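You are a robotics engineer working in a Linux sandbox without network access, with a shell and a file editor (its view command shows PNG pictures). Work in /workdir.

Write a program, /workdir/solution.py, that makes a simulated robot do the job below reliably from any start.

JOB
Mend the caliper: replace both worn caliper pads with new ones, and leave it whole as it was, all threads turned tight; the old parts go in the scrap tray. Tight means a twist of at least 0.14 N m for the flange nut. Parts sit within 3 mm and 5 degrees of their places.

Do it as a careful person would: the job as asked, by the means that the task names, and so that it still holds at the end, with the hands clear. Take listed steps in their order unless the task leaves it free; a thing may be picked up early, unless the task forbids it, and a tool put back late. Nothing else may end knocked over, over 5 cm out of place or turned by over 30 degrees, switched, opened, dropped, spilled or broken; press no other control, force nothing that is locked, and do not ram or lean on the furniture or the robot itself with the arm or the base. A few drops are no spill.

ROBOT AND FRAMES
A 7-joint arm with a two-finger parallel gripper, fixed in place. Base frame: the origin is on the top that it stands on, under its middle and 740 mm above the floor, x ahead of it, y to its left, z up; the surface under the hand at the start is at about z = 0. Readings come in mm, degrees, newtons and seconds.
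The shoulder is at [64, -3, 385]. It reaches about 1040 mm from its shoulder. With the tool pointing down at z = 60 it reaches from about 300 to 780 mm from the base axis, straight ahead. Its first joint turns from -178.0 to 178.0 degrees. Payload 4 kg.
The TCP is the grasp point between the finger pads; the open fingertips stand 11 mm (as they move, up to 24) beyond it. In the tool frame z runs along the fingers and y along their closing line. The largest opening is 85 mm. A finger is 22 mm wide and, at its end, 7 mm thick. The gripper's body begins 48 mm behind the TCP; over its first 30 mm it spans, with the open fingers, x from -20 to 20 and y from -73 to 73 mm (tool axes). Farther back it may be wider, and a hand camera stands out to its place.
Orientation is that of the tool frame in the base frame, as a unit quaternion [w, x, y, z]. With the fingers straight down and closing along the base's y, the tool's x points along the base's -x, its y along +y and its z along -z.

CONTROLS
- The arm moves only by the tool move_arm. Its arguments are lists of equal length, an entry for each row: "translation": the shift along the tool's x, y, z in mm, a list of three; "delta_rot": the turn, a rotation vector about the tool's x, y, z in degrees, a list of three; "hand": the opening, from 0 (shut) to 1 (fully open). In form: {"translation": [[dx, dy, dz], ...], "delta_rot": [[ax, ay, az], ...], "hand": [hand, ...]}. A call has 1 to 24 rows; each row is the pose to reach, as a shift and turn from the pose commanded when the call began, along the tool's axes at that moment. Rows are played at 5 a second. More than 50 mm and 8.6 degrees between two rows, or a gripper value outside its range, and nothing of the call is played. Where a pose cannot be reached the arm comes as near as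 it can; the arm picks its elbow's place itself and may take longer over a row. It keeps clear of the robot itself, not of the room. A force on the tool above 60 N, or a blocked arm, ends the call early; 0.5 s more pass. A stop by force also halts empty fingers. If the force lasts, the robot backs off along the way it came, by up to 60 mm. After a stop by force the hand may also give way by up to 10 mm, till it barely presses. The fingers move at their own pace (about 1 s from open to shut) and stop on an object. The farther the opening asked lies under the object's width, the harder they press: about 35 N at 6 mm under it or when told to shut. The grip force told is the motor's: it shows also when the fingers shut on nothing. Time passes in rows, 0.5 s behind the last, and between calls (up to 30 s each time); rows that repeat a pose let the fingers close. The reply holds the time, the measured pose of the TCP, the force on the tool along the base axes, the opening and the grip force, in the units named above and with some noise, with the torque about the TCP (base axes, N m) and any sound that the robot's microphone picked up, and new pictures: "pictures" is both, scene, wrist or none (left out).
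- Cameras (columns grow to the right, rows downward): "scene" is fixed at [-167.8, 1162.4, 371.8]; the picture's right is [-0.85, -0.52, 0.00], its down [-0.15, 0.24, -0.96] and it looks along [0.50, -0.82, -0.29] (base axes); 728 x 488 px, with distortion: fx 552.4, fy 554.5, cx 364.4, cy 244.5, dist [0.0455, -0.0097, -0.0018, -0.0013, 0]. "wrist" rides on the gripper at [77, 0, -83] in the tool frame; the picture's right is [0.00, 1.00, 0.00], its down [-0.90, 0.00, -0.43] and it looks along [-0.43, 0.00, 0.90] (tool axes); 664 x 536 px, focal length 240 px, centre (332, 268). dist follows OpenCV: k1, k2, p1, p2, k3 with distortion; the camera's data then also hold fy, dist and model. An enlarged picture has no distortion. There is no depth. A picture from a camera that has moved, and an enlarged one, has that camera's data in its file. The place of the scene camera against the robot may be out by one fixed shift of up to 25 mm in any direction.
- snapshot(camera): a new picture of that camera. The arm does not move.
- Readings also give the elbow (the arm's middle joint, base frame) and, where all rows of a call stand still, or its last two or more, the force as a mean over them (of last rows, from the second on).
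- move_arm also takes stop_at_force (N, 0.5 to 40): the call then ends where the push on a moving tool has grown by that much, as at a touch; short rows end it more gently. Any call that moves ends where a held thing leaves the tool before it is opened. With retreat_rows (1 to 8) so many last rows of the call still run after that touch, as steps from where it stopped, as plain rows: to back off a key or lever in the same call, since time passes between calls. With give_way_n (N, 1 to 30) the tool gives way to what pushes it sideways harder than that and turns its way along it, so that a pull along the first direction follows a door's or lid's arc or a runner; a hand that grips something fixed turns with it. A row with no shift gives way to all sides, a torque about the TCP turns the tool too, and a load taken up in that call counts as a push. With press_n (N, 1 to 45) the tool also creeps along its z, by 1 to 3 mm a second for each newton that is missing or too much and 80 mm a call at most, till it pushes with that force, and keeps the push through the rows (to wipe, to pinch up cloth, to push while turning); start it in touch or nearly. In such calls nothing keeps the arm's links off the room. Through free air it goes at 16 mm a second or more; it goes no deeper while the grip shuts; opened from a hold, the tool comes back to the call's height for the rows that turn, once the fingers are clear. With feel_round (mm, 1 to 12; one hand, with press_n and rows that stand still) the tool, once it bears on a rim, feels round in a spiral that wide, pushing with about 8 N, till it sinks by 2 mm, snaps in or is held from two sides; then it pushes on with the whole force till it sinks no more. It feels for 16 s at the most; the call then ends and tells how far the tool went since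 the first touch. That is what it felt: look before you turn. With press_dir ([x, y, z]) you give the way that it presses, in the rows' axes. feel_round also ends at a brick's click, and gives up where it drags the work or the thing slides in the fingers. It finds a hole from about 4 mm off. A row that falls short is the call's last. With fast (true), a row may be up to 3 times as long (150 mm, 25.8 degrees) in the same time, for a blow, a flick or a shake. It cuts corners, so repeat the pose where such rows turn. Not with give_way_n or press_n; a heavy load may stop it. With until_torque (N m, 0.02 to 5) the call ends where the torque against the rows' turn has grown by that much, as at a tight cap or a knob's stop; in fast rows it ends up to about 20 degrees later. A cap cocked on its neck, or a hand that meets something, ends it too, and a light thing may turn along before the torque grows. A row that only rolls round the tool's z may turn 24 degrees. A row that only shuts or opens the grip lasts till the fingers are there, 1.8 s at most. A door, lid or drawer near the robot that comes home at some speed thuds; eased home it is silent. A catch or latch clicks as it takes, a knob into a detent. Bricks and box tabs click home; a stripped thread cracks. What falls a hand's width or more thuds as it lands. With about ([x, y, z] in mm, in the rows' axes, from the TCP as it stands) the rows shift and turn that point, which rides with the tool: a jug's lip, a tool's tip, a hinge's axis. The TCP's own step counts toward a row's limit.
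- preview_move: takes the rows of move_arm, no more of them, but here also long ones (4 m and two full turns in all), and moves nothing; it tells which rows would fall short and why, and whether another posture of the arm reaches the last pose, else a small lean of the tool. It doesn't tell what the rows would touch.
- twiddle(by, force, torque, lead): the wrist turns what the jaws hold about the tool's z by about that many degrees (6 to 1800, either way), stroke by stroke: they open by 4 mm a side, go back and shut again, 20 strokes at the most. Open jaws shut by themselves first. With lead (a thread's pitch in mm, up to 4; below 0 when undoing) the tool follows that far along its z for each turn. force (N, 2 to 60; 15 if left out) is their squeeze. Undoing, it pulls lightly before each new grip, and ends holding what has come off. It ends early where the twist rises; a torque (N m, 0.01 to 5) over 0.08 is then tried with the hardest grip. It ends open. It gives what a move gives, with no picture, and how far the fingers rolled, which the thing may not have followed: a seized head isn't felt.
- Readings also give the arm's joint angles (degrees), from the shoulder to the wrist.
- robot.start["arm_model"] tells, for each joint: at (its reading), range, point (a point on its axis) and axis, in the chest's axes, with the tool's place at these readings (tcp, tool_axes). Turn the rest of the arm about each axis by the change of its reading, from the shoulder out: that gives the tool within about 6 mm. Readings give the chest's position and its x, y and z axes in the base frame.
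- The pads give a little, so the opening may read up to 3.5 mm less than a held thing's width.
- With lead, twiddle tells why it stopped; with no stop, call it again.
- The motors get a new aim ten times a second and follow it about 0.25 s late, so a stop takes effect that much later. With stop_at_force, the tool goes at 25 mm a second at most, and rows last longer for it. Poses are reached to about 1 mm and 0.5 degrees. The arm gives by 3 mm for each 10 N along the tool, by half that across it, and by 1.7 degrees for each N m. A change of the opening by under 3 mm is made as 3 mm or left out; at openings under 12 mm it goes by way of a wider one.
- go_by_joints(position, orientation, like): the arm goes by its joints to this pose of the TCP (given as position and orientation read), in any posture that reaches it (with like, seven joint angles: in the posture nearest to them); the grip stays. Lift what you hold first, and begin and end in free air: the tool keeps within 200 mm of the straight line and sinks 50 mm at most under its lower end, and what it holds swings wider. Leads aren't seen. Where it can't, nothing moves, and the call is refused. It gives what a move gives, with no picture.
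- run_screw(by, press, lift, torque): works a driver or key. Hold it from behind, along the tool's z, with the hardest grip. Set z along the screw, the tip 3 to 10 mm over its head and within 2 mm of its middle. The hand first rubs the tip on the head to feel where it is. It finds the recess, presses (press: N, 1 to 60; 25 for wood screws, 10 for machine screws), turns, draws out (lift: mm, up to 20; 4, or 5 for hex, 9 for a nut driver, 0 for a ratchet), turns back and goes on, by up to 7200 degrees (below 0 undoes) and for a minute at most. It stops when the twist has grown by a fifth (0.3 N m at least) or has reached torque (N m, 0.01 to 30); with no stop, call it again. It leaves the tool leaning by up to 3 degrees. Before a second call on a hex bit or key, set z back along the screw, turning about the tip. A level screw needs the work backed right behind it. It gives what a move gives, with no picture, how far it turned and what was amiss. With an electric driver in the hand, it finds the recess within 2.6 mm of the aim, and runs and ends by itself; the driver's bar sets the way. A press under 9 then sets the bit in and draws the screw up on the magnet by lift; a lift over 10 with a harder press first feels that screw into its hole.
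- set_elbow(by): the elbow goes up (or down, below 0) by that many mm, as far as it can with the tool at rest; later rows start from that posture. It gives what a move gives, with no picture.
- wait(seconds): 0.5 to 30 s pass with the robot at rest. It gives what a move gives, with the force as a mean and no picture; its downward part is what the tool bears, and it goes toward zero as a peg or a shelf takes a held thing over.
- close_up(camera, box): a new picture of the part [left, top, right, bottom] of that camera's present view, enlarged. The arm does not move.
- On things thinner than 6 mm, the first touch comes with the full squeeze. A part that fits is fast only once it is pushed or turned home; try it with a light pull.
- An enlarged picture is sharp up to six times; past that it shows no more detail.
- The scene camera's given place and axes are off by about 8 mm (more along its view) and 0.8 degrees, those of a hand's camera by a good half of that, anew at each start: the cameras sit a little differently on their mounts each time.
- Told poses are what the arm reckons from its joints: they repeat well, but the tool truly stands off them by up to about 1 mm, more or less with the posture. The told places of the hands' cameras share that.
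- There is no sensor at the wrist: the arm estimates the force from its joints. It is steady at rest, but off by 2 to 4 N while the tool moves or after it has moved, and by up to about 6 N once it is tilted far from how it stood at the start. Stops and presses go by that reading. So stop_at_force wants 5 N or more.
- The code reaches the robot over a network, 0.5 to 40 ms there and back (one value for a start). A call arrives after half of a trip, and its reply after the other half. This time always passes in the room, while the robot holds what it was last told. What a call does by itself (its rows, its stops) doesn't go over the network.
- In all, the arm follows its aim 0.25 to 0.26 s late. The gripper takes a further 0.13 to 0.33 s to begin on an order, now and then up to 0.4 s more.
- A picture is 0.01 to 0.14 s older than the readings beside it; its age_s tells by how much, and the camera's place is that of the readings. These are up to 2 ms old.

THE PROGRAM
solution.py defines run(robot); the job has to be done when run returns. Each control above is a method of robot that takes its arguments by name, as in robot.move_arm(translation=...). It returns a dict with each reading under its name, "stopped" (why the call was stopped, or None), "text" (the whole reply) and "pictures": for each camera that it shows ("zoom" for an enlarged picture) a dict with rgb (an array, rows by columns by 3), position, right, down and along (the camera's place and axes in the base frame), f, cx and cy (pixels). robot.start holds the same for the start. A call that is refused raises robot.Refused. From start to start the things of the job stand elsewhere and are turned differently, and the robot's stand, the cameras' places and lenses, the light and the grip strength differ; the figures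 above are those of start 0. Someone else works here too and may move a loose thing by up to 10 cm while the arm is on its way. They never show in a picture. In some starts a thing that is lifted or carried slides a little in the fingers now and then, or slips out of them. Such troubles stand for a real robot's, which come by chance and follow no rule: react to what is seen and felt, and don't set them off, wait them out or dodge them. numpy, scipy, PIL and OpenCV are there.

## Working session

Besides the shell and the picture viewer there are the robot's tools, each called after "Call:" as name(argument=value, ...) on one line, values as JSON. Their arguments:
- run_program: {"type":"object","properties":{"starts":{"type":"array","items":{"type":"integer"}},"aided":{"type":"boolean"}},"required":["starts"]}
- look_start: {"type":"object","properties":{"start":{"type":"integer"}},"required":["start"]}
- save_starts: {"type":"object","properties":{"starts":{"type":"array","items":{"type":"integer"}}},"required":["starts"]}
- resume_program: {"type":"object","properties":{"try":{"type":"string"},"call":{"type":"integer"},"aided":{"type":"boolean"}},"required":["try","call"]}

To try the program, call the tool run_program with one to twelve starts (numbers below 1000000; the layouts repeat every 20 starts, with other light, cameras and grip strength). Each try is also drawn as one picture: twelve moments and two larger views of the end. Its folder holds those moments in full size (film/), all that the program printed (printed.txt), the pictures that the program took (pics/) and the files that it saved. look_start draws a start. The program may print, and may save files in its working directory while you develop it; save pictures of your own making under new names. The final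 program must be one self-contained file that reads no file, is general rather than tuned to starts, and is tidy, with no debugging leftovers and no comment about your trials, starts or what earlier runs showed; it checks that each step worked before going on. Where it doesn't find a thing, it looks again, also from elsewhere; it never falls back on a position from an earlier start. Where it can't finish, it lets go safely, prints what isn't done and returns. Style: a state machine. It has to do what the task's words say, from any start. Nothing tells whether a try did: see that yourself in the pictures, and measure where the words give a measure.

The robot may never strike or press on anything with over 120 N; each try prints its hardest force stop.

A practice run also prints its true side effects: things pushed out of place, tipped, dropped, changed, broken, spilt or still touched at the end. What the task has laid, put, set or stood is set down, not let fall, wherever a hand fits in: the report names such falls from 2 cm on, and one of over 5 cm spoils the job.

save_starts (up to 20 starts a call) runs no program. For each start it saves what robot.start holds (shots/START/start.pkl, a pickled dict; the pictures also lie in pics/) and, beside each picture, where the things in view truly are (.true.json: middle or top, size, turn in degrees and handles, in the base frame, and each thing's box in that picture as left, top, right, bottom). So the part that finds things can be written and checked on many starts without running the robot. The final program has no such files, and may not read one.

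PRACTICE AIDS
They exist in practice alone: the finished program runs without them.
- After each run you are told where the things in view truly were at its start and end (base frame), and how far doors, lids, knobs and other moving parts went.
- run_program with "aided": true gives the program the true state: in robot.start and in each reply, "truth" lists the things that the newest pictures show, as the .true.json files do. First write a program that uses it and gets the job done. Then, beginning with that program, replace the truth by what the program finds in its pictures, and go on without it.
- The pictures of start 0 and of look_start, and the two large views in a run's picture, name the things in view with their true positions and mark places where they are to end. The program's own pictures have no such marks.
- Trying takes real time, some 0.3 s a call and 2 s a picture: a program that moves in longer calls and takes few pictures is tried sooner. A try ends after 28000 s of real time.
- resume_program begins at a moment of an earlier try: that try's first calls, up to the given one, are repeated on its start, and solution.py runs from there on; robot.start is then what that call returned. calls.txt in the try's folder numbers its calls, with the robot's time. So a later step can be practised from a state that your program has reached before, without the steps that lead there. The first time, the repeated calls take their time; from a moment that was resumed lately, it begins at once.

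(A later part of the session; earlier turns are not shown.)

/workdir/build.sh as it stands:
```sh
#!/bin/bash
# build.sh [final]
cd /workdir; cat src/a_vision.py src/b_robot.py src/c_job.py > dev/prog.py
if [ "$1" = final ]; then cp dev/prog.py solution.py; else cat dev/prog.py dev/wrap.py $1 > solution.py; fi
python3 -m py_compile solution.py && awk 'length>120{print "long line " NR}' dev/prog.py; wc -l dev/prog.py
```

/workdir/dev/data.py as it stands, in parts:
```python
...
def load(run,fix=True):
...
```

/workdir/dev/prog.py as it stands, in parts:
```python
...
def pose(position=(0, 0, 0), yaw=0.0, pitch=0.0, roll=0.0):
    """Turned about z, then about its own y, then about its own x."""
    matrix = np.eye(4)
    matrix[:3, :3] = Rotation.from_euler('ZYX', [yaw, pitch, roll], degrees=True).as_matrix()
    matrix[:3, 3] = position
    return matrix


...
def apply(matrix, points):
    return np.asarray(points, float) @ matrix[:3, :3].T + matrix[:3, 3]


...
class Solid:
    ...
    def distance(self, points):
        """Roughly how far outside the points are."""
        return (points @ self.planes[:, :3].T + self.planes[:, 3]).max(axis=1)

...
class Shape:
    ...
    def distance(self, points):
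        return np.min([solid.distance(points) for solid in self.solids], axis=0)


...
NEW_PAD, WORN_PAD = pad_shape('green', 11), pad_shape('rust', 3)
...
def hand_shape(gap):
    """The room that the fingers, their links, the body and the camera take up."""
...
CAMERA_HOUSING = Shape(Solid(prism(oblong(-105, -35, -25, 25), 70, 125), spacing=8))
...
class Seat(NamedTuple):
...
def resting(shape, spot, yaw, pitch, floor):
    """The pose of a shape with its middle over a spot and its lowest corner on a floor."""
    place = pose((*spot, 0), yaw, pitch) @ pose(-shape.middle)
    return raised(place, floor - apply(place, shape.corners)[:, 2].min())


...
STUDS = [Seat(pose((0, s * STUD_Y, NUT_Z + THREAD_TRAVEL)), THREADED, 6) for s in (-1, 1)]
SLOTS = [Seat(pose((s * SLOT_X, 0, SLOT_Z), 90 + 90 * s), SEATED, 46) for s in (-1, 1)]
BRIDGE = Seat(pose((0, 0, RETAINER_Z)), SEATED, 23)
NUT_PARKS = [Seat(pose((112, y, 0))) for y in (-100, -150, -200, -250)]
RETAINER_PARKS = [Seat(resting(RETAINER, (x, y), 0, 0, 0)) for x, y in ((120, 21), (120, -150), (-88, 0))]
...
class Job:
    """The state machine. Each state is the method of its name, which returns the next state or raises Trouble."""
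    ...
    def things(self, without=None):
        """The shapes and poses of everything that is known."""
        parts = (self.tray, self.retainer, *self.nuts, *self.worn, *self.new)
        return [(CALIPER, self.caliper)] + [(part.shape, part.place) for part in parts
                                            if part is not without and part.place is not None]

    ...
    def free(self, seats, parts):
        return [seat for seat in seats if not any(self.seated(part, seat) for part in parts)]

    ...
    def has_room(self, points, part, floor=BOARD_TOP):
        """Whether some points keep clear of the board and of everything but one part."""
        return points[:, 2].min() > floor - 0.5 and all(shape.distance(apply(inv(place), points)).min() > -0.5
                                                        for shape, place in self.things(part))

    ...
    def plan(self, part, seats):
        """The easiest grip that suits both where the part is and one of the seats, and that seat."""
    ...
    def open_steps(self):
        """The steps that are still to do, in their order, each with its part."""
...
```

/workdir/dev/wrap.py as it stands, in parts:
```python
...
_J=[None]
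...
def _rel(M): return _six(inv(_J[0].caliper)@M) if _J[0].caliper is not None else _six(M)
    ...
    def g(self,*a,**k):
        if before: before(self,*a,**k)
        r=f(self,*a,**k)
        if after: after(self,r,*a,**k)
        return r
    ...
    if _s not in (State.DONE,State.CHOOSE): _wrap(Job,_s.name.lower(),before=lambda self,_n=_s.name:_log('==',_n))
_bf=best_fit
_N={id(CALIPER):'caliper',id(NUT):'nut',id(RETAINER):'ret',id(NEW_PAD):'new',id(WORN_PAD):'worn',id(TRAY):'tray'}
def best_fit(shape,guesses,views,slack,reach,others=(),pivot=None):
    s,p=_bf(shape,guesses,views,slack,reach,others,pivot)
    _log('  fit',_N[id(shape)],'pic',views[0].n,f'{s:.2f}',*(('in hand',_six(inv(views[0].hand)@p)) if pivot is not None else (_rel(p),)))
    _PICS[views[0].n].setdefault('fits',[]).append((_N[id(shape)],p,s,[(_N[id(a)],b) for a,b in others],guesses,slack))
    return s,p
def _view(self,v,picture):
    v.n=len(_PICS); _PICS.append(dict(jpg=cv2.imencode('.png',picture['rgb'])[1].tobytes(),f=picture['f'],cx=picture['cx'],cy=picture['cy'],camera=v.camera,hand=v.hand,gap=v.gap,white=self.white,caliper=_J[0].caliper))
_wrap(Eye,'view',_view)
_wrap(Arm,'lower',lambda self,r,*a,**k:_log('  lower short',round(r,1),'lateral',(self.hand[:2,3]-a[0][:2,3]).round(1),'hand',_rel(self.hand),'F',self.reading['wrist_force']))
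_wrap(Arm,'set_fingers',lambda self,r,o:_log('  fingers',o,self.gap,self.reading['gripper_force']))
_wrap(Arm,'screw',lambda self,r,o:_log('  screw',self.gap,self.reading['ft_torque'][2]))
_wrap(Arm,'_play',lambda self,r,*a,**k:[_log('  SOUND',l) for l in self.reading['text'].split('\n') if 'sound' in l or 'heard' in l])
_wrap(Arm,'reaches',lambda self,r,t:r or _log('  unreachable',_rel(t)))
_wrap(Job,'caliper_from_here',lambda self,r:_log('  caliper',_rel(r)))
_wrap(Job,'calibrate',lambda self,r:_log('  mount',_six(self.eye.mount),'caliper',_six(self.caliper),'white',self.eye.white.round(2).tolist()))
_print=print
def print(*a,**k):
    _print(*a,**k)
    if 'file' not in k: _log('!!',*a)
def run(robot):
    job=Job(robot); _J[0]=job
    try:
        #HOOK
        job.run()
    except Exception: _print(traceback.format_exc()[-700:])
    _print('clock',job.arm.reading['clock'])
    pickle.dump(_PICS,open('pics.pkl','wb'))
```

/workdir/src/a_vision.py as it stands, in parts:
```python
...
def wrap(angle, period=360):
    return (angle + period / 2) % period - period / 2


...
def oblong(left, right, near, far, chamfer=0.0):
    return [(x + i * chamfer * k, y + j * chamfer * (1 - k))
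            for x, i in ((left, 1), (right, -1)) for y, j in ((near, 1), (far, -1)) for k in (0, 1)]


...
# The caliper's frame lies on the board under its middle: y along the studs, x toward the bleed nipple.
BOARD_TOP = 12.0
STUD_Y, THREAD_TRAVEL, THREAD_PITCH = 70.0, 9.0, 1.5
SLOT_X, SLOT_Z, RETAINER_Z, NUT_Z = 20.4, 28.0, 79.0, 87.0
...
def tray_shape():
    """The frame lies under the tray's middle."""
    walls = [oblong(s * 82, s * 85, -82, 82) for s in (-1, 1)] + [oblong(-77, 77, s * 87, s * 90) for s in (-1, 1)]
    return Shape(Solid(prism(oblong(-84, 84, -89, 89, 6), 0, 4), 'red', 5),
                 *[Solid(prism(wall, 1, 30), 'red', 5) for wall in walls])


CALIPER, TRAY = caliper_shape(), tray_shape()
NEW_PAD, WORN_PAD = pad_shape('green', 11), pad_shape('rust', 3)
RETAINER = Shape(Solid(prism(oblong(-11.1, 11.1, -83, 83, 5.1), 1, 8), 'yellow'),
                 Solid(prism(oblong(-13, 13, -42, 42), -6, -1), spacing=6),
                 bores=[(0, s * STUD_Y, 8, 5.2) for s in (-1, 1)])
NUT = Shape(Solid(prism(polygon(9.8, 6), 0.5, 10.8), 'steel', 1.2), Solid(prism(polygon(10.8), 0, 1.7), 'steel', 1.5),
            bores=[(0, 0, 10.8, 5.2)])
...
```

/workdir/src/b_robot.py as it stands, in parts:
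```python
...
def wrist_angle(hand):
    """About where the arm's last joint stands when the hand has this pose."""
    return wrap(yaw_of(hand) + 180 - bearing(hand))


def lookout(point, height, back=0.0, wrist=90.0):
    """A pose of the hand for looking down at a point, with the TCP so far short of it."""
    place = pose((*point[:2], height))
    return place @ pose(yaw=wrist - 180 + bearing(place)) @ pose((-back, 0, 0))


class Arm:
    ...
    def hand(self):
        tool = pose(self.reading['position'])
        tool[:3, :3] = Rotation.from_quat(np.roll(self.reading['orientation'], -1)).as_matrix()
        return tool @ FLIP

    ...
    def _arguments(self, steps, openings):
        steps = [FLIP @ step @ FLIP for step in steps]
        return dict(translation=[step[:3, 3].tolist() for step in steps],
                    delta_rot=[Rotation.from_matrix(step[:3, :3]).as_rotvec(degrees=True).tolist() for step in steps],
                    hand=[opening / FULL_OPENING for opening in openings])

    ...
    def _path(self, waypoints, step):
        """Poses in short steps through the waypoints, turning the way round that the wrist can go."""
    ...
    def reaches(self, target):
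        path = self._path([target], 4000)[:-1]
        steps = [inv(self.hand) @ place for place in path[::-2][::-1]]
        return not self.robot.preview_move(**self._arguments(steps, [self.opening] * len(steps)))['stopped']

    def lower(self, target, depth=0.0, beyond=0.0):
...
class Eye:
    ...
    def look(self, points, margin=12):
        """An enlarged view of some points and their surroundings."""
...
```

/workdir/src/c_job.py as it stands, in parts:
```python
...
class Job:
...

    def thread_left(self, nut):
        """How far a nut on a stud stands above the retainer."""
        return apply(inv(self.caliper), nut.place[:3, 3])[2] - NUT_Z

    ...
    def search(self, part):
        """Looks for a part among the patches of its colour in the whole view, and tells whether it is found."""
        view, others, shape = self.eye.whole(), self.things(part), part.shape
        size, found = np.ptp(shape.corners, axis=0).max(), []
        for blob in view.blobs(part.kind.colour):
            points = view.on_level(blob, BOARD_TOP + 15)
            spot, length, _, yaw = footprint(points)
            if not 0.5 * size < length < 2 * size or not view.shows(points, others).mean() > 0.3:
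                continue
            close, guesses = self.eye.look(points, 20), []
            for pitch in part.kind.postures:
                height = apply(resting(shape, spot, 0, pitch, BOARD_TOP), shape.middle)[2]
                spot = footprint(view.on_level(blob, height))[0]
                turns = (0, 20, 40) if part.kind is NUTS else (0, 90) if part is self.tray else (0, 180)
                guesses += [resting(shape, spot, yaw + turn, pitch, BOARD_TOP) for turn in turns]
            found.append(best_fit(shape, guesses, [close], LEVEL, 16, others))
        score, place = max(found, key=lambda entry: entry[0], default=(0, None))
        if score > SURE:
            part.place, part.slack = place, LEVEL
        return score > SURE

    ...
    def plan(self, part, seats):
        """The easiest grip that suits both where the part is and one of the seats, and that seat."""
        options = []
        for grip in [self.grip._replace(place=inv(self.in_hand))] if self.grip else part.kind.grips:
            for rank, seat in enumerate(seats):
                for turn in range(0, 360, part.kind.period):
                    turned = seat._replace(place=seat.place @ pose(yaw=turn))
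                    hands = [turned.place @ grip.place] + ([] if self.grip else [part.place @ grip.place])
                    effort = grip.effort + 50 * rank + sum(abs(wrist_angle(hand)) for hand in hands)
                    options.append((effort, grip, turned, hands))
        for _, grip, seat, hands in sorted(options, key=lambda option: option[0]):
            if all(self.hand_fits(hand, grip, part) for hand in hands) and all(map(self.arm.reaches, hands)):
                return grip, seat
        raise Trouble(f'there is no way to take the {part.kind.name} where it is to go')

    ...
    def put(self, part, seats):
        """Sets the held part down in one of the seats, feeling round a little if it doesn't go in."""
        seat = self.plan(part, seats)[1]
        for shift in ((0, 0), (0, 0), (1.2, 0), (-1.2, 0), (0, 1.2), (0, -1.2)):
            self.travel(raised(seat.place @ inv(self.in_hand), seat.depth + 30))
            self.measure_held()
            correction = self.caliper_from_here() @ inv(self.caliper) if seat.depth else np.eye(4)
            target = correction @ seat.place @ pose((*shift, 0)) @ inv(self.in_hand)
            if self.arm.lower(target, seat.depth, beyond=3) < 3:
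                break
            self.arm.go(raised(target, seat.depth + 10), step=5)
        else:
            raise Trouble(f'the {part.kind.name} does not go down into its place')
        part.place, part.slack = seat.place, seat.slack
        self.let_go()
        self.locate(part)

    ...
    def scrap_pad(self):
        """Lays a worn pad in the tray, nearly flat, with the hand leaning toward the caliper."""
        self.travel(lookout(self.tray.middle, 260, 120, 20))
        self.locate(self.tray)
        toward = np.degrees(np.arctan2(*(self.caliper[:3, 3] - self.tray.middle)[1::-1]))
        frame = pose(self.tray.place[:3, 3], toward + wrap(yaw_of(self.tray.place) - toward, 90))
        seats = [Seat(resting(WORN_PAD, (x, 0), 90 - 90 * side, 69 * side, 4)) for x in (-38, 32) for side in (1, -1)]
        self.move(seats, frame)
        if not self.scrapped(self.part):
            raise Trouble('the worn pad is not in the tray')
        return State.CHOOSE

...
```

```bash
cd /workdir; python3 - <<'E'
p='src/b_robot.py'; s=open(p).read()
s=s.replace('''        path = self._path([target], 4000)[:-1]
        steps = [inv(self.hand) @ place for place in path[::-2][::-1]]
        return not self.robot.preview_move(**self._arguments(steps, [self.opening] * len(steps)))['stopped']
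''','''        steps = [inv(self.hand) @ place for place in self._path([target], 1000)[::-4][::-1]]
        return 'fall short' not in self.robot.preview_move(**self._arguments(steps, [self.opening] * len(steps)))['text']
''')
open(p,'w').write(s)
E
./build.sh; cd dev; cat > t8.py <<'E'
from prog import *
import pickle,time
np.set_printoptions(legacy='1.25',suppress=True,linewidth=200,precision=1)
def six(M): return np.r_[M[:3,3],Rotation.from_matrix(M[:3,:3]).as_euler('ZYX',degrees=True)].round(1)
class R:
    start=pickle.load(open('/workdir/shots/0/start.pkl','rb'))
    def preview_move(s,**k): return {'text':'ok'}
j=Job(R()); C=j.caliper=pose((275,480,12))
j.tray.place=C@pose((0,250,0))
for p,x in zip(j.new,(-45,30)): p.place=C@pose((x,-230,0))
for part, seat in zip((j.retainer, *j.nuts, *j.worn), (BRIDGE, *STUDS, *SLOTS)): part.place=C@seat.place
def room(hand,grip,part):
    P=apply(hand,np.vstack([hand_shape(grip.opening).skin,CAMERA_HOUSING.skin]))
    return round(P[:,2].min()-12,1),[round(float(s.distance(apply(inv(p),P)).min()),1) for s,p in j.things(part)][:4]
def do(part,seats,frame):
    seats=[s._replace(place=frame@s.place) for s in seats]; t=time.time()
    seats=[s for s in seats if s.depth or j.has_room(apply(s.place,part.shape.skin),part)]
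    try: g,s=j.plan(part,seats)
    except Trouble as e:
        print(e,len(seats),[(room(part.place@g.place,g,part),[room(s.place@g.place,g,part) for s in seats]) for g in part.kind.grips]); return
    print(part.kind.name,len(seats),six(inv(C)@part.place@g.place),room(part.place@g.place,g,part),'->',six(inv(C)@s.place@g.place),room(s.place@g.place,g,part),round(time.time()-t,2)); part.place=s.place
print([(a.name,b.kind.name) for a,b in j.open_steps()])
for n in j.nuts: do(n,NUT_PARKS,C)
do(j.retainer,RETAINER_PARKS,C)
for w in j.worn: do(w,[Seat(resting(WORN_PAD,(x,0),90-90*side,69*side,4)) for x in(-38,32) for side in(1,-1)],j.tray.place@pose(yaw=-90))
for w in j.new: do(w,j.free(SLOTS,j.new),C)
do(j.retainer,[BRIDGE],C)
for n in j.nuts: do(n,j.free(STUDS,j.nuts),C)
print([(a.name,b.kind.name) for a,b in j.open_steps()])
E
python3 t8.py
```

```text
long line 541
1160 dev/prog.py
[('UNDO_NUT', 'flange nut'), ('UNDO_NUT', 'flange nut'), ('PARK_RETAINER', 'pad retainer'), ('SCRAP_PAD', 'worn pad'), ('SCRAP_PAD', 'worn pad'), ('FIT_PAD', 'new pad'), ('FIT_PAD', 'new pad'), ('FIT_RETAINER', 'pad retainer'), ('START_NUT', 'flange nut'), ('START_NUT', 'flange nut')]
flange nut 4 [   0.   -70.   122.8 -120.     0.     0. ] (99.3, [9.1, 162.8, 12.3, 84.4]) -> [ 112.  -100.    26.8 -120.     0.     0. ] (3.3, [14.9, 156.6, 39.4, 114.4]) 0.05
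flange nut 3 [   0.    70.   122.8 -120.     0.     0. ] (99.3, [9.1, 70.1, 12.3, 131.7]) -> [ 112.  -150.    26.8 -120.     0.     0. ] (3.3, [24.7, 206.6, 59.7, 21.0]) 0.03
pad retainer 2 [  0.   29.  103.1 -90.    0.    0. ] (80.0, [6.0, 111.0, 107.2, 150.5]) -> [120.   50.   30.1 -90.    0.    0. ] (7.0, [6.7, 70.1, 102.4, 149.9]) 0.05
worn pad 4 [-28.1   0.  100.5   0.  -42.    0. ] (76.5, [3.7, 97.8, 111.9, 126.5]) -> [  0.  254.4  41.9 -90.   27.    0. ] (17.0, [77.3, 13.0, 106.2, 212.2]) 0.06
worn pad 2 [ 28.1  -0.  100.5 180.  -42.    0. ] (76.5, [-0.1, 97.8, 68.3, 71.5]) -> [  0.  184.4  41.9 -90.   27.    0. ] (17.0, [30.2, 10.1, 65.9, 165.4]) 0.05
new pad 2 [ -45.  -230.    72.9  -90.     0.     0. ] (48.7, [63.9, 285.0, 137.9, 132.1]) -> [-20.4   0.  100.9 -90.    0.    0. ] (76.7, [2.7, 140.0, 95.7, 113.1]) 0.04
new pad 1 [  30.  -230.    72.9   90.     0.     0. ] (48.7, [110.2, 352.0, 132.9, 101.5]) -> [ 20.4   0.  100.9 -90.    0.    0. ] (76.7, [2.7, 140.0, 70.7, 90.9]) 0.02
pad retainer 1 [120.   50.   30.1 -90.    0.    0. ] (7.0, [6.7, 70.1, 102.4, 149.9]) -> [  0.   29.  103.1 -90.    0.    0. ] (80.0, [6.0, 111.0, 107.2, 150.5]) 0.02
flange nut 2 [ 112.  -100.    26.8 -120.     0.     0. ] (3.3, [14.9, 156.6, 39.4, 21.0]) -> [   0.   -70.   122.8 -120.     0.     0. ] (99.3, [9.1, 162.8, 12.3, 99.6]) 0.02
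flange nut 1 [ 112.  -150.    26.8 -120.     0.     0. ] (3.3, [24.7, 206.6, 59.7, 66.4]) -> [   0.    70.   122.8 -120.     0.     0. ] (99.3, [9.1, 70.1, 12.3, 84.4]) 0.02
[('RUN_DOWN_NUT', 'flange nut'), ('RUN_DOWN_NUT', 'flange nut')]
```

```bash
cd /workdir; python3 - <<'E'
p='src/b_robot.py'; s=open(p).read()
s=s.replace('''        return 'fall short' not in self.robot.preview_move(**self._arguments(steps, [self.opening] * len(steps)))['text']
''','''        preview = self.robot.preview_move(**self._arguments(steps, [self.opening] * len(steps)))
        return 'fall short' not in preview['text']
''')
s=s.replace('''def lookout(point''','''def strain(hand):
    """How awkward a pose is for the arm: by the turn of its wrist, and by a hand that leans away from it."""
    return abs(wrist_angle(hand)) + 400 * max(hand[:2, 2] @ hand[:2, 3] / norm(hand[:2, 3]), 0)


def lookout(point''')
open(p,'w').write(s)
p='src/c_job.py'; s=open(p).read()
s=s.replace("sum(abs(wrist_angle(hand)) for hand in hands)","sum(map(strain, hands))")
s=s.replace("beyond=3) < 3","beyond=8) < 3")
s=s.replace('''            close, guesses = self.eye.look(points, 20), []
            for pitch in part.kind.postures:
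                height = apply(resting(shape, spot, 0, pitch, BOARD_TOP), shape.middle)[2]
''','''            close, floor, guesses = self.eye.look(points, 20), self.floor_at(spot, part), []
            for pitch in part.kind.postures:
                height = apply(resting(shape, spot, 0, pitch, floor), shape.middle)[2]
''')
s=s.replace("pitch, BOARD_TOP) for turn in turns]","pitch, floor) for turn in turns]")
s=s.replace('''    def thread_left(self, nut):''','''    def floor_at(self, spot, part):
        """The height at which a part would lie at a spot."""
        if part is self.tray or self.tray.place is None:
            return BOARD_TOP
        return BOARD_TOP + TRAY_FLOOR * (np.abs(apply(inv(self.tray.place), (*spot, 0))[:2]) < 85).all()

    def thread_left(self, nut):''')
s=s.replace("69 * side, 4)) for x in (-38, 32) for side in (1, -1)]","69 * side, TRAY_FLOOR))\n                 for x in (-38, 32) for side in (1, -1)]")
open(p,'w').write(s)
p='src/a_vision.py'; s=open(p).read()
s=s.replace("BOARD_TOP = 12.0\n","BOARD_TOP, TRAY_FLOOR = 12.0, 4.0\n").replace("oblong(-84, 84, -89, 89, 6), 0, 4)","oblong(-84, 84, -89, 89, 6), 0, TRAY_FLOOR)")
open(p,'w').write(s)
p='dev/wrap.py'; s=open(p).read()
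s=s.replace("else (_rel(p),)))\n","else (_rel(p),)),_truth(shape,p))\n")
s=s.replace("_bf=best_fit\n","""_bf=best_fit
_T=[[]]
_TN={id(CALIPER):'brake caliper',id(NUT):'flange nut',id(RETAINER):'pad retainer',id(NEW_PAD):'new caliper pad',id(WORN_PAD):'worn caliper pad',id(TRAY):'scrap tray'}
def _truth(shape,p):
    m=apply(p,shape.middle); t=[t for t in _T[0] if t['name']==_TN[id(shape)]]
    if not t: return ''
    t=min(t,key=lambda t:norm(t['centre']-m)); d=m-t['centre']
    return f"err {d.round(1)} tilt {t['tilt']}"+(' <<<<' if norm(d)>2.5 else '')
class _Proxy:
    def __init__(s,r): s.r=r
    def __getattr__(s,n):
        f=getattr(s.r,n)
        if n not in('close_up','snapshot'): return f
        def g(**k):
            z=f(**k); _T[0]=z.get('truth',[]); return z
        return g
""")
s=s.replace("job=Job(robot)","job=Job(_Proxy(robot))").replace("caliper=_J[0].caliper))","caliper=_J[0].caliper,truth=_T[0]))")
open(p,'w').write(s)
E
./build.sh; cd dev; python3 t8.py | sed -n 5,6p
```

```text
1173 dev/prog.py
worn pad 4 [-28.1   0.  100.5   0.  -42.    0. ] (76.5, [3.7, 97.8, 111.9, 126.5]) -> [  0.  254.4  41.9 -90.   27.    0. ] (17.0, [77.3, 13.0, 106.2, 212.2]) 0.07
worn pad 2 [ 12.7   0.  100.5  -0.  -42.    0. ] (76.5, [4.2, 97.8, 75.3, 94.0]) -> [  0.  183.3  39.5 -90.   27.    0. ] (14.5, [28.1, 7.6, 63.4, 163.8]) 0.06
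```

Call:
run_program(starts=[2,3,8], aided=true)

```text
start 2: the program ran to its end; ended at 290 s after 127 calls; force stops 0; side effects: none; picture: runs/013_start2/film.png
truly, at the start (base frame, mm): pad retainer middle [275.0, 430.0, 92.0], turned -90.0 degrees; new caliper pad middle [236.0, 200.0, 45.0], turned -90.0 degrees; new caliper pad middle [311.0, 200.0, 45.0], turned -90.0 degrees; flange nut middle [275.0, 500.0, 104.0], turned -90.0 degrees; flange nut middle [275.0, 360.0, 104.0], turned -90.0 degrees; worn caliper pad middle [256.0, 430.0, 73.0], turned -90.0 degrees; worn caliper pad middle [294.0, 430.0, 73.0], turned 90.0 degrees; scrap top [275.0, 680.0, 16.0], turned -90.0 degrees; brake caliper middle [275.0, 430.0, 63.0], turned -90.0 degrees; caliper board middle [305.0, 430.0, 13.0], turned -90.0 degrees; caliper leaflet middle [580.0, 430.0, 133.0], turned -90.0 degrees
truly, at the end (base frame, mm): pad retainer middle [275.0, 430.0, 92.0], turned -90.0 degrees; new caliper pad middle [236.0, 200.0, 45.0], turned -90.0 degrees; new caliper pad middle [311.0, 200.0, 45.0], turned -90.0 degrees; flange nut middle [275.0, 500.0, 104.0], turned -90.0 degrees; flange nut middle [276.0, 360.0, 113.0], turned 22.0 degrees; worn caliper pad middle [257.0, 430.0, 73.0], turned -90.0 degrees; worn caliper pad middle [294.0, 430.0, 73.0], turned 90.0 degrees; scrap top [275.0, 680.0, 16.0], turned -90.0 degrees; brake caliper middle [275.0, 430.0, 63.0], turned -90.0 degrees; caliper board middle [305.0, 430.0, 13.0], turned -90.0 degrees; caliper leaflet middle [580.0, 430.0, 133.0], turned -90.0 degrees; scrap tray middle [275.0, 680.0, 27.0], turned -90.0 degrees
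PARK_NUT: there is no way to take the flange nut where it is to go
PARK_NUT: there is no way to take the flange nut where it is to go
PARK_NUT: there is no way to take the flange nut where it is to go
PARK_NUT: there is no way to take the flange nut where it is to go
PARK_NUT: there is no way to take the flange nut where it is to go
PARK_NUT: there is no way to take the flange nut where it is to go
PARK_NUT: there is no way to take the flange nut where it is to go
PARK_NUT: there is no way to take the flange nut where it is to go
Not done: undo nut, undo nut, park retainer, scrap pad, scrap pad, fit pad, fit pad, fit retainer, start nut, start nut
clock 290.0

start 3: the program ran to its end; ended at 770 s after 469 calls; force stops 0; side effects: none; picture: runs/013_start3/film.png
truly, at the start (base frame, mm): pad retainer middle [225.0, 480.0, 92.0], turned -90.0 degrees; new caliper pad middle [186.0, 250.0, 45.0], turned -90.0 degrees; new caliper pad middle [261.0, 250.0, 45.0], turned -90.0 degrees; flange nut middle [225.0, 550.0, 104.0], turned -90.0 degrees; flange nut middle [225.0, 410.0, 104.0], turned -90.0 degrees; worn caliper pad middle [206.0, 480.0, 73.0], turned -90.0 degrees; worn caliper pad middle [244.0, 480.0, 73.0], turned 90.0 degrees; scrap top [225.0, 730.0, 16.0], turned -90.0 degrees; caliper leaflet middle [520.0, 525.0, 133.0], turned -93.0 degrees; blue shorts middle [245.0, -24.0, 33.0], its own corners (two of the hem, then the upper outer ends) [[237.0, -76.0, 1.0], [354.0, -71.0, 1.0], [368.0, 37.0, 3.0], [219.0, 64.0, 3.0]], the middle of its top edge [324.0, -8.0, 1.0], 18% lying open
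truly, at the end (base frame, mm): pad retainer middle [225.0, 480.0, 92.0], turned -90.0 degrees; new caliper pad middle [240.0, 480.0, 73.0], turned 90.0 degrees; new caliper pad middle [211.0, 480.0, 73.0], turned -90.0 degrees; flange nut middle [225.0, 550.0, 104.0], turned -111.0 degrees; flange nut middle [225.0, 410.0, 104.0], turned 7.0 degrees; worn caliper pad middle [226.0, 768.0, 20.0], turned -180.0 degrees; worn caliper pad middle [225.0, 696.0, 20.0], turned -1.0 degrees; scrap top [225.0, 730.0, 16.0], turned -90.0 degrees; brake caliper middle [225.0, 480.0, 63.0], turned -90.0 degrees; caliper board middle [255.0, 480.0, 13.0], turned -90.0 degrees; caliper leaflet middle [520.0, 525.0, 133.0], turned -93.0 degrees; scrap tray middle [225.0, 730.0, 27.0], turned -90.0 degrees
PARK_NUT: the flange nut is stuck
clock 769.5

start 8: the program ran to its end; ended at 390 s after 262 calls; force stops 0; side effects: none; picture: runs/013_start8/film.png
truly, at the start (base frame, mm): pad retainer middle [275.0, 530.0, 92.0], turned -90.0 degrees; new caliper pad middle [235.0, 300.0, 45.0], turned -90.0 degrees; new caliper pad middle [310.0, 300.0, 45.0], turned -90.0 degrees; flange nut middle [275.0, 600.0, 104.0], turned -90.0 degrees; flange nut middle [275.0, 460.0, 104.0], turned -90.0 degrees; worn caliper pad middle [256.0, 530.0, 73.0], turned -90.0 degrees; worn caliper pad middle [294.0, 530.0, 73.0], turned 90.0 degrees; scrap top [275.0, 780.0, 16.0], turned -90.0 degrees
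truly, at the end (base frame, mm): pad retainer middle [396.0, 551.0, 19.0], turned -90.0 degrees; new caliper pad middle [235.0, 300.0, 45.0], turned -90.0 degrees; new caliper pad middle [260.0, 531.0, 73.0], turned -90.0 degrees; flange nut middle [387.0, 381.0, 18.0], turned -90.0 degrees; flange nut middle [387.0, 430.0, 18.0], turned 30.0 degrees; worn caliper pad middle [276.0, 820.0, 20.0], turned 180.0 degrees; worn caliper pad middle [294.0, 530.0, 73.0], turned 90.0 degrees; scrap top [275.0, 780.0, 16.0], turned -90.0 degrees
SCRAP_PAD: there is no way to take the worn pad where it is to go
FIT_PAD: there is no way to take the new pad where it is to go
FIT_PAD: there is no way to take the new pad where it is to go
FIT_PAD: there is no way to take the new pad where it is to go
FIT_PAD: there is no way to take the new pad where it is to go
FIT_PAD: there is no way to take the new pad where it is to go
FIT_PAD: there is no way to take the new pad where it is to go
FIT_PAD: there is no way to take the new pad where it is to go
Not done: fit pad, fit retainer, start nut, start nut
clock 389.7
```

```bash
cd /workdir; sed -E 's/ +/ /g; s/\[ /[/g; s/ \]/]/g; s/\. / /g; s/\.\]/]/g' runs/013_start3/log.txt | cut -c1-150
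```

```text
0 == FIND_CALIPER
6 fit caliper pic 2 0.21 [230.1 478.5 12 0.1 0 0] 
9 fit caliper pic 3 0.39 [225.1 479.9 12 0 0 -0] err [0.1 -0.1 -0.1] tilt 0
9 == CALIBRATE
23 mount [-0 4 -2.5 0.1 -0 0.4] caliper [225.5 480.2 11.8 -0.2 -0 -0] white [1.08, 0.99, 0.94]
23 == SURVEY
26 fit tray pic 13 0.45 [0.3 248.8 0.2 0.1 0 0] err [1.8 -1 0] tilt 0
26 fit new pic 15 0.64 [30.5 -230.7 0.2 0 -0 0] err [-0.4 -0.6 0] tilt 0
26 fit new pic 16 0.50 [-44.5 -230.9 0.2 -0 0 0] err [-0.3 -0.5 -0] tilt 0
26 fit new pic 18 0.50 [-44.5 -230.8 0.2 -0 0 0] err [-0.3 -0.5 -0] tilt 0
26 == UNDO_NUT
30 fit nut pic 19 0.66 [-0.1 -70.1 87.7 -0.6 0 0] err [0.1 0.1 0.9] tilt 0
34 lower short -0.3 lateral [0.2 0.4] hand [0.1 -69.7 114.2 119.8 0.3 0.1] F [0.5, -2.1, -0.3]
110 fit nut pic 20 0.68 [-0.1 -70.1 96.2 -1.5 0 0] err [0.2 0.1 0.4] tilt 0
110 == PARK_NUT
115 fit nut pic 21 0.51 [0.1 -70.1 96.3 -1.8 0 0] err [0.3 0 0.5] tilt 0
120 lower short 0.6 lateral [-0.5 -0] hand [-0.4 -70.2 123.7 -121.9 -0 0.3] F [-0.3, -2.6, -1.4]
121 fingers 0 16.8 30.6
123 !! PARK_NUT: the flange nut is stuck
123 == RECOVER
125 fingers 28.8 29.3 0.1
127 fit nut pic 22 0.54 [0.1 -70.2 96.7 -2 0 -0] err [0.4 -0 0.9] tilt 0
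127 == UNDO_NUT
131 fit nut pic 23 0.67 [-0 -70.3 96.5 -2.7 0 0] err [0.2 -0.1 0.7] tilt 0
135 lower short 0.5 lateral [0.4 1] hand [0.4 -69.3 123.9 117.1 -0 -0] F [0.1, 0.5, -0.2]
152 fit nut pic 24 0.68 [0.2 -70.2 97.2 -2.9 0 0] err [0.4 -0 1.4] tilt 0
152 == PARK_NUT
157 fit nut pic 25 0.51 [0.2 -70.2 95.6 -3.6 0 0] err [0.5 -0 -0.2] tilt 0
162 lower short -0.7 lateral [-0.3 0.2] hand [-0 -70 121.8 -123.8 -0.1 -0.1] F [0.3, 0.1, -1.1]
163 fingers 0 16.8 30.8
167 fit nut pic 26 0.59 in hand [0.4 0 -26.9 120 0.6 -1.1] err [0.1 0.1 -0.3] tilt 0
171 lower short -0.2 lateral [0.9 0.3] hand [112.8 -99.9 26.6 -120.2 1.1 0.1] F [-0.9, -1.9, -1.6]
173 fingers 30.0 30.5 0.1
175 fit nut pic 27 0.73 [113.2 -99.5 0 -0 -0 -0] err [0.3 0.3 -0.8] tilt 0
175 == UNDO_NUT
180 fit nut pic 28 0.42 [-0.2 69.9 87.9 4.7 -0 -0] err [0.5 0.1 1.1] tilt 0
184 lower short 0.1 lateral [0.3 0.3] hand [0 70.2 114.8 124.7 0.1 -0.1] F [0.5, -0.9, -0.2]
266 fit nut pic 29 0.55 [-0.3 69.8 96 2.8 -0 0] err [0.5 0 0.2] tilt 0
266 == PARK_NUT
270 fit nut pic 30 0.71 [-0 69.7 96.3 2.3 0 -0] err [0.7 -0.1 0.5] tilt 0
275 lower short -0.3 lateral [-1 -0.1] hand [-1.1 69.6 122.8 -118.1 0.3 0.2] F [-0.6, -0.6, 0.5]
276 fingers 0 16.8 31.2
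281 fit nut pic 31 0.61 in hand [0.4 0 -26.9 120 0.7 -1.3] err [0.3 -0.1 -0.3] tilt 0
285 lower short -0.3 lateral [-0.1 0.3] hand [111.7 -150 26.6 -120 1.4 0.1] F [0.5, -0.2, 0.5]
286 fingers 30.0 30.5 0.0
289 fit nut pic 32 0.73 [112.4 -149.2 0 -0 0 -0] err [0.3 0.5 -0.8] tilt 0
289 == PARK_RETAINER
292 fit ret pic 33 0.74 [-0.3 0.1 78.8 0.1 -0 -0.1] err [0.1 0.2 -0.5] tilt 0
297 lower short -0.2 lateral [0.2 -0.2] hand [-0.2 28.9 102.6 -89.9 -0.1 -0.1] F [0.7, -1.6, -0.6]
298 fingers 0 22.1 31.6
305 fit ret pic 34 0.62 in hand [29.4 -0 -24.6 89.9 0 -0.2] err [-0.1 0.1 -1.1] tilt 1
309 lower short -0.1 lateral [0.9 -0.3] hand [120.9 50 30.6 -90.1 0.2 -0] F [-0.5, 1.6, -2.4]
310 fingers 35.0 35.5 0.0
312 fit ret pic 35 0.73 [121.1 20.7 6 -0.3 -0 -0] err [0.7 0.5 -0.2] tilt 0
312 == SCRAP_PAD
316 fit tray pic 36 0.46 [-0.5 250.1 0.2 -0 -0 0] err [0.9 0.3 -0] tilt 0
321 fit worn pic 37 0.42 [-20.1 0.2 28 0 -0.1 0] err [0.9 0.4 -0.2] tilt 0
325 lower short -0.0 lateral [-0.6 -0.7] hand [-28.4 -0.5 100.5 -0.6 -41.9 0.4] F [1.4, 0.0, -0.4]
327 fingers 0 28.1 31.0
338 fit worn pic 38 0.39 in hand [-42.1 -0.1 -59.7 0.3 41.4 0.1] err [0.6 0.4 -0.8] tilt 69
342 lower short -3.8 lateral [0.1 1.2] hand [-0.5 255.6 38.5 -90.4 28.1 -0.6] F [-1.8, -2.0, 3.0]
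344 fingers 41.0 41.5 0.1
346 fit worn pic 39 0.21 [0.8 320 9 -89.8 69 -0] err [1.5 0.8 11.2] tilt 90 <<<<
346 fit worn pic 41 0.01 [38.6 291.1 9.7 97.2 90 30.9] err [52.6 33.3 -0] tilt 90 <<<<
346 fit worn pic 42 0.49 [-0.6 321.3 9.7 91.9 90 -178.3] err [0.1 0.5 -0] tilt 90
346 == SCRAP_PAD
351 fit tray pic 43 0.46 [-1.1 250.3 0.2 0 -0 0] err [0.4 0.5 0] tilt 0
356 fit worn pic 44 0.44 [20 0.1 27.9 -179.9 -0 -0] err [-0 0.2 -0.3] tilt 0
361 lower short 0.4 lateral [0.3 -0.2] hand [12.6 -0.1 100.8 0.4 -41.8 0] F [0.4, -1.3, -0.6]
363 fingers 0 28.1 31.0
374 fit worn pic 45 0.40 in hand [-43.3 0.1 -59 179.8 -42.8 -0] err [-0 0.4 -0.5] tilt 69
378 lower short -5.6 lateral [0.4 0.3] hand [-0.6 184 34.8 -89.9 26.9 0] F [-0.7, -0.3, 2.8]
380 fingers 41.0 41.5 0.0
382 fit worn pic 46 0.24 [-2.4 248.4 6.6 89.5 -69 0] err [-1.4 1.3 11.6] tilt 90 <<<<
382 fit worn pic 48 0.29 [0 321 9.7 94.7 90 -175.5] err [0.7 0.1 -0] tilt 90
382 == FIT_PAD
387 fit new pic 49 0.62 [30.5 -229.6 0.2 0.1 -0 0] err [-0.4 0.5 0] tilt 0
392 lower short -0.2 lateral [-0.2 0] hand [30.3 -229.6 72.9 -89.9 -0.1 -0.1] F [0.7, -1.6, -1.1]
393 fingers 0 4.8 29.5
398 fit new pic 50 0.59 in hand [0.2 -0.1 -72.9 89.9 0 -0] err [-0.1 0.7 0.3] tilt 0
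398 caliper [-0.2 -0.1 0 0.2 -0 0]
406 lower short 0.0 lateral [0.3 0.5] hand [-20.3 0.5 100.9 -89.8 0 -0] F [0.6, -2.2, -2.2]
407 fingers 18.0 18.0 0.1
410 fit new pic 52 0.63 [-20.1 0.3 28.3 0.2 -0.1 -0] err [-0.2 0.5 0.1] tilt 0
410 == FIT_PAD
416 fit new pic 53 0.63 [-44.4 -230.5 0.2 0 0 0] err [-0.3 -0.1 -0] tilt 0
421 lower short 0.4 lateral [-0.5 -0.1] hand [-44.9 -230.6 73.5 90.1 -0 0] F [0.2, -1.2, -2.1]
423 fingers 0 4.8 28.8
432 fit new pic 54 0.59 in hand [0 0.1 -73.5 -90.1 0 0] err [-0.4 0.1 -0.4] tilt 0
432 caliper [0 -0.1 -0 0.1 -0 0]
439 lower short 0.0 lateral [-0.2 0.6] hand [20.2 0.5 101.5 -89.8 0.1 0.2] F [-1.3, -0.5, -4.7]
441 fingers 18.0 18.0 0.1
443 fit new pic 56 0.63 [20.3 -0.4 27.3 -180 -0.2 0.1] err [0.4 -0.2 -0.9] tilt 0
443 == FIT_RETAINER
445 fit ret pic 57 0.72 [120.9 20.6 6 -0.3 -0 -0] err [0.4 0.4 -0.2] tilt 0
449 lower short 0.7 lateral [0.2 0.4] hand [121.2 50.1 30.7 -90.4 -0.2 0.2] F [-1.1, 0.0, -1.6]
451 fingers 0 22.1 30.9
455 fit ret pic 58 0.61 in hand [29.2 0 -24.6 90 0 -0.2] err [-0.3 -0.5 0.1] tilt 0
455 caliper [-0.4 -0.2 -0 0 -0 -0]
461 lower short -0.3 lateral [0.5 0.5] hand [0.1 29.4 103.4 -89.9 0 -0.2] F [-0.7, 0.9, -3.3]
463 fingers 35.0 35.5 0.1
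465 fit ret pic 60 0.75 [-0.4 -0.1 78.7 -0.1 -0 -0.1] err [0.1 0.1 -0.5] tilt 0
465 == START_NUT
467 fit nut pic 61 0.73 [112.9 -99.5 0 -0.1 -0 -0] err [0.1 0.3 -0.8] tilt 0
472 lower short -0.1 lateral [-0.4 0] hand [112.6 -99.5 26.7 -119.9 0.1 0.1] F [1.0, 0.0, -1.1]
474 fingers 0 16.8 30.6
478 fit nut pic 62 0.47 in hand [0.3 0 -27 120 0.5 -0.8] err [0.1 -0.8 -1] tilt 0
478 caliper [-0.1 -0.3 -0 0.1 -0 -0]
482 lower short -0.4 lateral [-0.3 -0.2] hand [-0.3 -70.6 122.5 -120 1 0.1] F [-1.0, -1.2, -0.5]
484 fingers 30.0 30.5 0.0
486 fit nut pic 64 0.52 [0.1 -70 96.3 -0.1 0 -0] err [0.3 0.1 0.4] tilt 0
486 == RUN_DOWN_NUT
491 fit nut pic 65 0.60 [0.1 -70.1 96.9 -0 -0 -0] err [0.3 0.1 1] tilt 0
494 lower short 0.2 lateral [0.6 -0.4] hand [0.7 -70.5 123.9 -0.2 0.1 -0.1] F [-1.5, -1.1, -1.6]
522 fit nut pic 66 0.62 [0.1 -70 93.3 0.4 -0 -0] err [0.3 0.2 0.5] tilt 0
522 == RUN_DOWN_NUT
523 fit nut pic 67 0.63 [0.1 -69.9 93.5 0.8 -0 -0] err [0.3 0.2 0.7] tilt 0
527 lower short 0.0 lateral [-0 -0.7] hand [0.1 -70.7 120.3 1 -0.2 -0.2] F [0.4, -0.6, -1.7]
570 fit nut pic 68 0.58 [0.1 -70.1 88.7 1.7 -0 -0] err [0.3 0.1 0.9] tilt 0
570 == TIGHTEN_NUT
571 fit nut pic 69 0.59 [0.1 -70.1 88.5 1.3 -0 -0] err [0.3 0.1 0.7] tilt 0
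574 lower short 0.2 lateral [0.2 -0.3] hand [0.3 -70.4 115.5 1.4 -0 0.1] F [-0.8, -0.3, -0.5]
576 fingers 0 16.8 30.7
577 screw 16.8 0.01
578 screw 16.8 0.01
579 screw 16.8 0.22
580 screw 16.8 -0.03
581 screw 16.8 0.09
582 screw 16.8 0.08
583 screw 16.8 -0.08
584 screw 16.8 0.09
585 screw 16.8 -0.1
586 screw 16.8 0.0
587 screw 16.8 -0.19
588 screw 16.8 0.2
589 fingers 30.0 30.5 0.1
590 fit nut pic 70 0.63 [0.1 -70.1 86.9 1.4 -0 -0] err [0.3 0 0.1] tilt 0
590 == TIGHTEN_NUT
598 fit nut pic 71 0.58 [0.1 -70 87.4 1 -0 -0] err [0.3 0.1 0.6] tilt 0
602 lower short 0.0 lateral [0.3 0.4] hand [0.4 -69.7 114.3 0.9 -0 0.1] F [-0.6, -1.0, -0.8]
603 fingers 0 17.3 30.2
604 screw 17.3 0.25
605 screw 18.7 0.29
606 fingers 30.0 30.0 0.0
608 fit nut pic 72 0.55 [0.1 -70.1 88 -22.5 -0 -0] err [0.3 0.1 1.2] tilt 0
608 == START_NUT
611 fit nut pic 73 0.73 [112.4 -149.3 0 -0.1 0 -0] err [0.4 0.5 -0.8] tilt 0
616 lower short -0.6 lateral [0.3 -0.3] hand [112.8 -149.6 26.2 -120 0.4 -0.2] F [0.4, -1.5, -2.1]
617 fingers 0 16.8 30.7
623 fit nut pic 74 0.51 in hand [0.5 0 -26.5 120 0.7 -1.2] err [0.3 -0.1 -0.2] tilt 1
623 caliper [-0.3 -0.4 -0 0.1 -0 -0]
627 lower short 0.3 lateral [-0.5 0] hand [-1 69.6 122.7 -119.8 1.7 0.3] F [0.2, -1.5, 0.3]
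628 fingers 30.0 30.5 0.0
631 fit nut pic 76 0.72 [-0.2 70.1 96.6 0.6 -0 -0] err [0.6 0.3 0.8] tilt 0
631 == RUN_DOWN_NUT
635 fit nut pic 77 0.63 [-0.2 69.9 96 0.6 -0 -0] err [0.6 0.1 0.2] tilt 0
639 lower short 0.1 lateral [0.3 -0.2] hand [0.1 69.7 122.9 0.7 0.3 0] F [-0.6, -0.7, -2.4]
667 fit nut pic 78 0.63 [-0.2 70 93 1.1 -0 -0] err [0.6 0.2 0.2] tilt 0
667 == RUN_DOWN_NUT
668 fit nut pic 79 0.64 [-0.2 70 92.9 1.3 -0 -0] err [0.5 0.2 0.1] tilt 0
672 lower short 0.7 lateral [-0.1 -0.3] hand [-0.4 69.7 120.4 1.7 0.2 -0.2] F [-0.3, 0.8, -2.2]
718 fit nut pic 80 0.59 [-0.2 70 88.2 2.4 -0 -0] err [0.5 0.1 0.3] tilt 0
718 == TIGHTEN_NUT
719 fit nut pic 81 0.59 [-0.2 69.9 87.9 2.4 -0 -0] err [0.5 0.1 0.1] tilt 0
722 lower short -0.5 lateral [-0.2 0.1] hand [-0.5 70 114.2 2.4 0 -0.2] F [0.3, -0.1, 0.2]
724 fingers 0 16.8 31.1
725 screw 16.8 -0.12
726 screw 16.8 -0.02
727 screw 16.8 -0.06
728 screw 16.8 -0.06
729 screw 16.8 -0.09
730 screw 16.8 -0.15
731 screw 16.8 -0.18
732 screw 16.8 -0.19
733 screw 16.8 -0.09
734 screw 16.8 0.09
735 screw 16.8 -0.02
736 screw 16.8 0.09
737 fingers 30.0 30.5 0.1
738 fit nut pic 82 0.53 [-0.3 69.8 86.7 1.9 -0 0] err [0.4 0 -0.1] tilt 0
738 == TIGHTEN_NUT
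746 fit nut pic 83 0.60 [-0.3 69.9 87.6 2.9 -0 0] err [0.4 0 0.7] tilt 0
750 lower short -0.5 lateral [-0 0.8] hand [-0.4 70.6 113.9 2.9 -0.3 0.1] F [-0.3, -0.4, -2.1]
751 fingers 0 16.8 31.1
752 screw 17.3 0.1
753 screw 18.7 0.07
755 fingers 30.0 30.0 0.0
756 fit nut pic 84 0.65 [-0.3 69.9 87.5 -21.3 -0 -0] err [0.5 0.1 0.6] tilt 0
756 == INSPECT
759 fit tray pic 85 0.39 [-1 250.2 0.2 0 -0 0] err [0.4 0.4 0] tilt 0
759 fit worn pic 86 0.11 [-0.6 321.3 9.7 91.9 90 -178.3] err [0.1 0.5 -0] tilt 90
759 fit worn pic 88 0.01 [39.2 305.7 4.2 52.6 -0 0] err [40.7 18.9 29] tilt 90 <<<<
759 fit worn pic 89 0.04 [0.7 320.3 9.7 94.8 90 -175.7] err [1.6 -0.5 0] tilt 90
759 fit worn pic 90 0.00 [-55.1 105.5 5.7 95 90 9.2] err [-51.7 -77.2 -4] tilt 90 <<<<
759 unreachable [5.7 317.6 228.2 -102 0 -0]
759 unreachable [-29.9 294.5 228.2 -12 0 0]
759 unreachable [28.8 282.1 228.2 168 -0 -0]
764 fit worn pic 91 0.41 [0.7 320.4 9.7 92.6 90 -177.7] err [1.5 -0.5 -0] tilt 90
764 fit worn pic 92 0.31 [0.7 320 9.7 94.3 90 -176] err [1.4 -0.9 -0] tilt 90
767 fit ret pic 93 0.67 [-0.2 -0.2 78.7 -0.2 -0 -0.1] err [0.3 -0 -0.5] tilt 0
767 fit new pic 94 0.35 [-19.7 0.2 28.4 0.1 -0.2 -0.1] err [0.2 0.5 0.2] tilt 0
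767 fit new pic 95 0.33 [20.4 -0.2 27.6 -179.9 -0.2 0.2] err [0.5 0 -0.6] tilt 0
767 fit nut pic 96 0.49 [0 -70.1 87.8 37.2 -0 -0] err [0.3 0.1 1] tilt 0
767 fit nut pic 97 0.65 [-0.2 69.9 89.9 -21.4 -0 -0] err [0.5 0 3] tilt 0 <<<<
```

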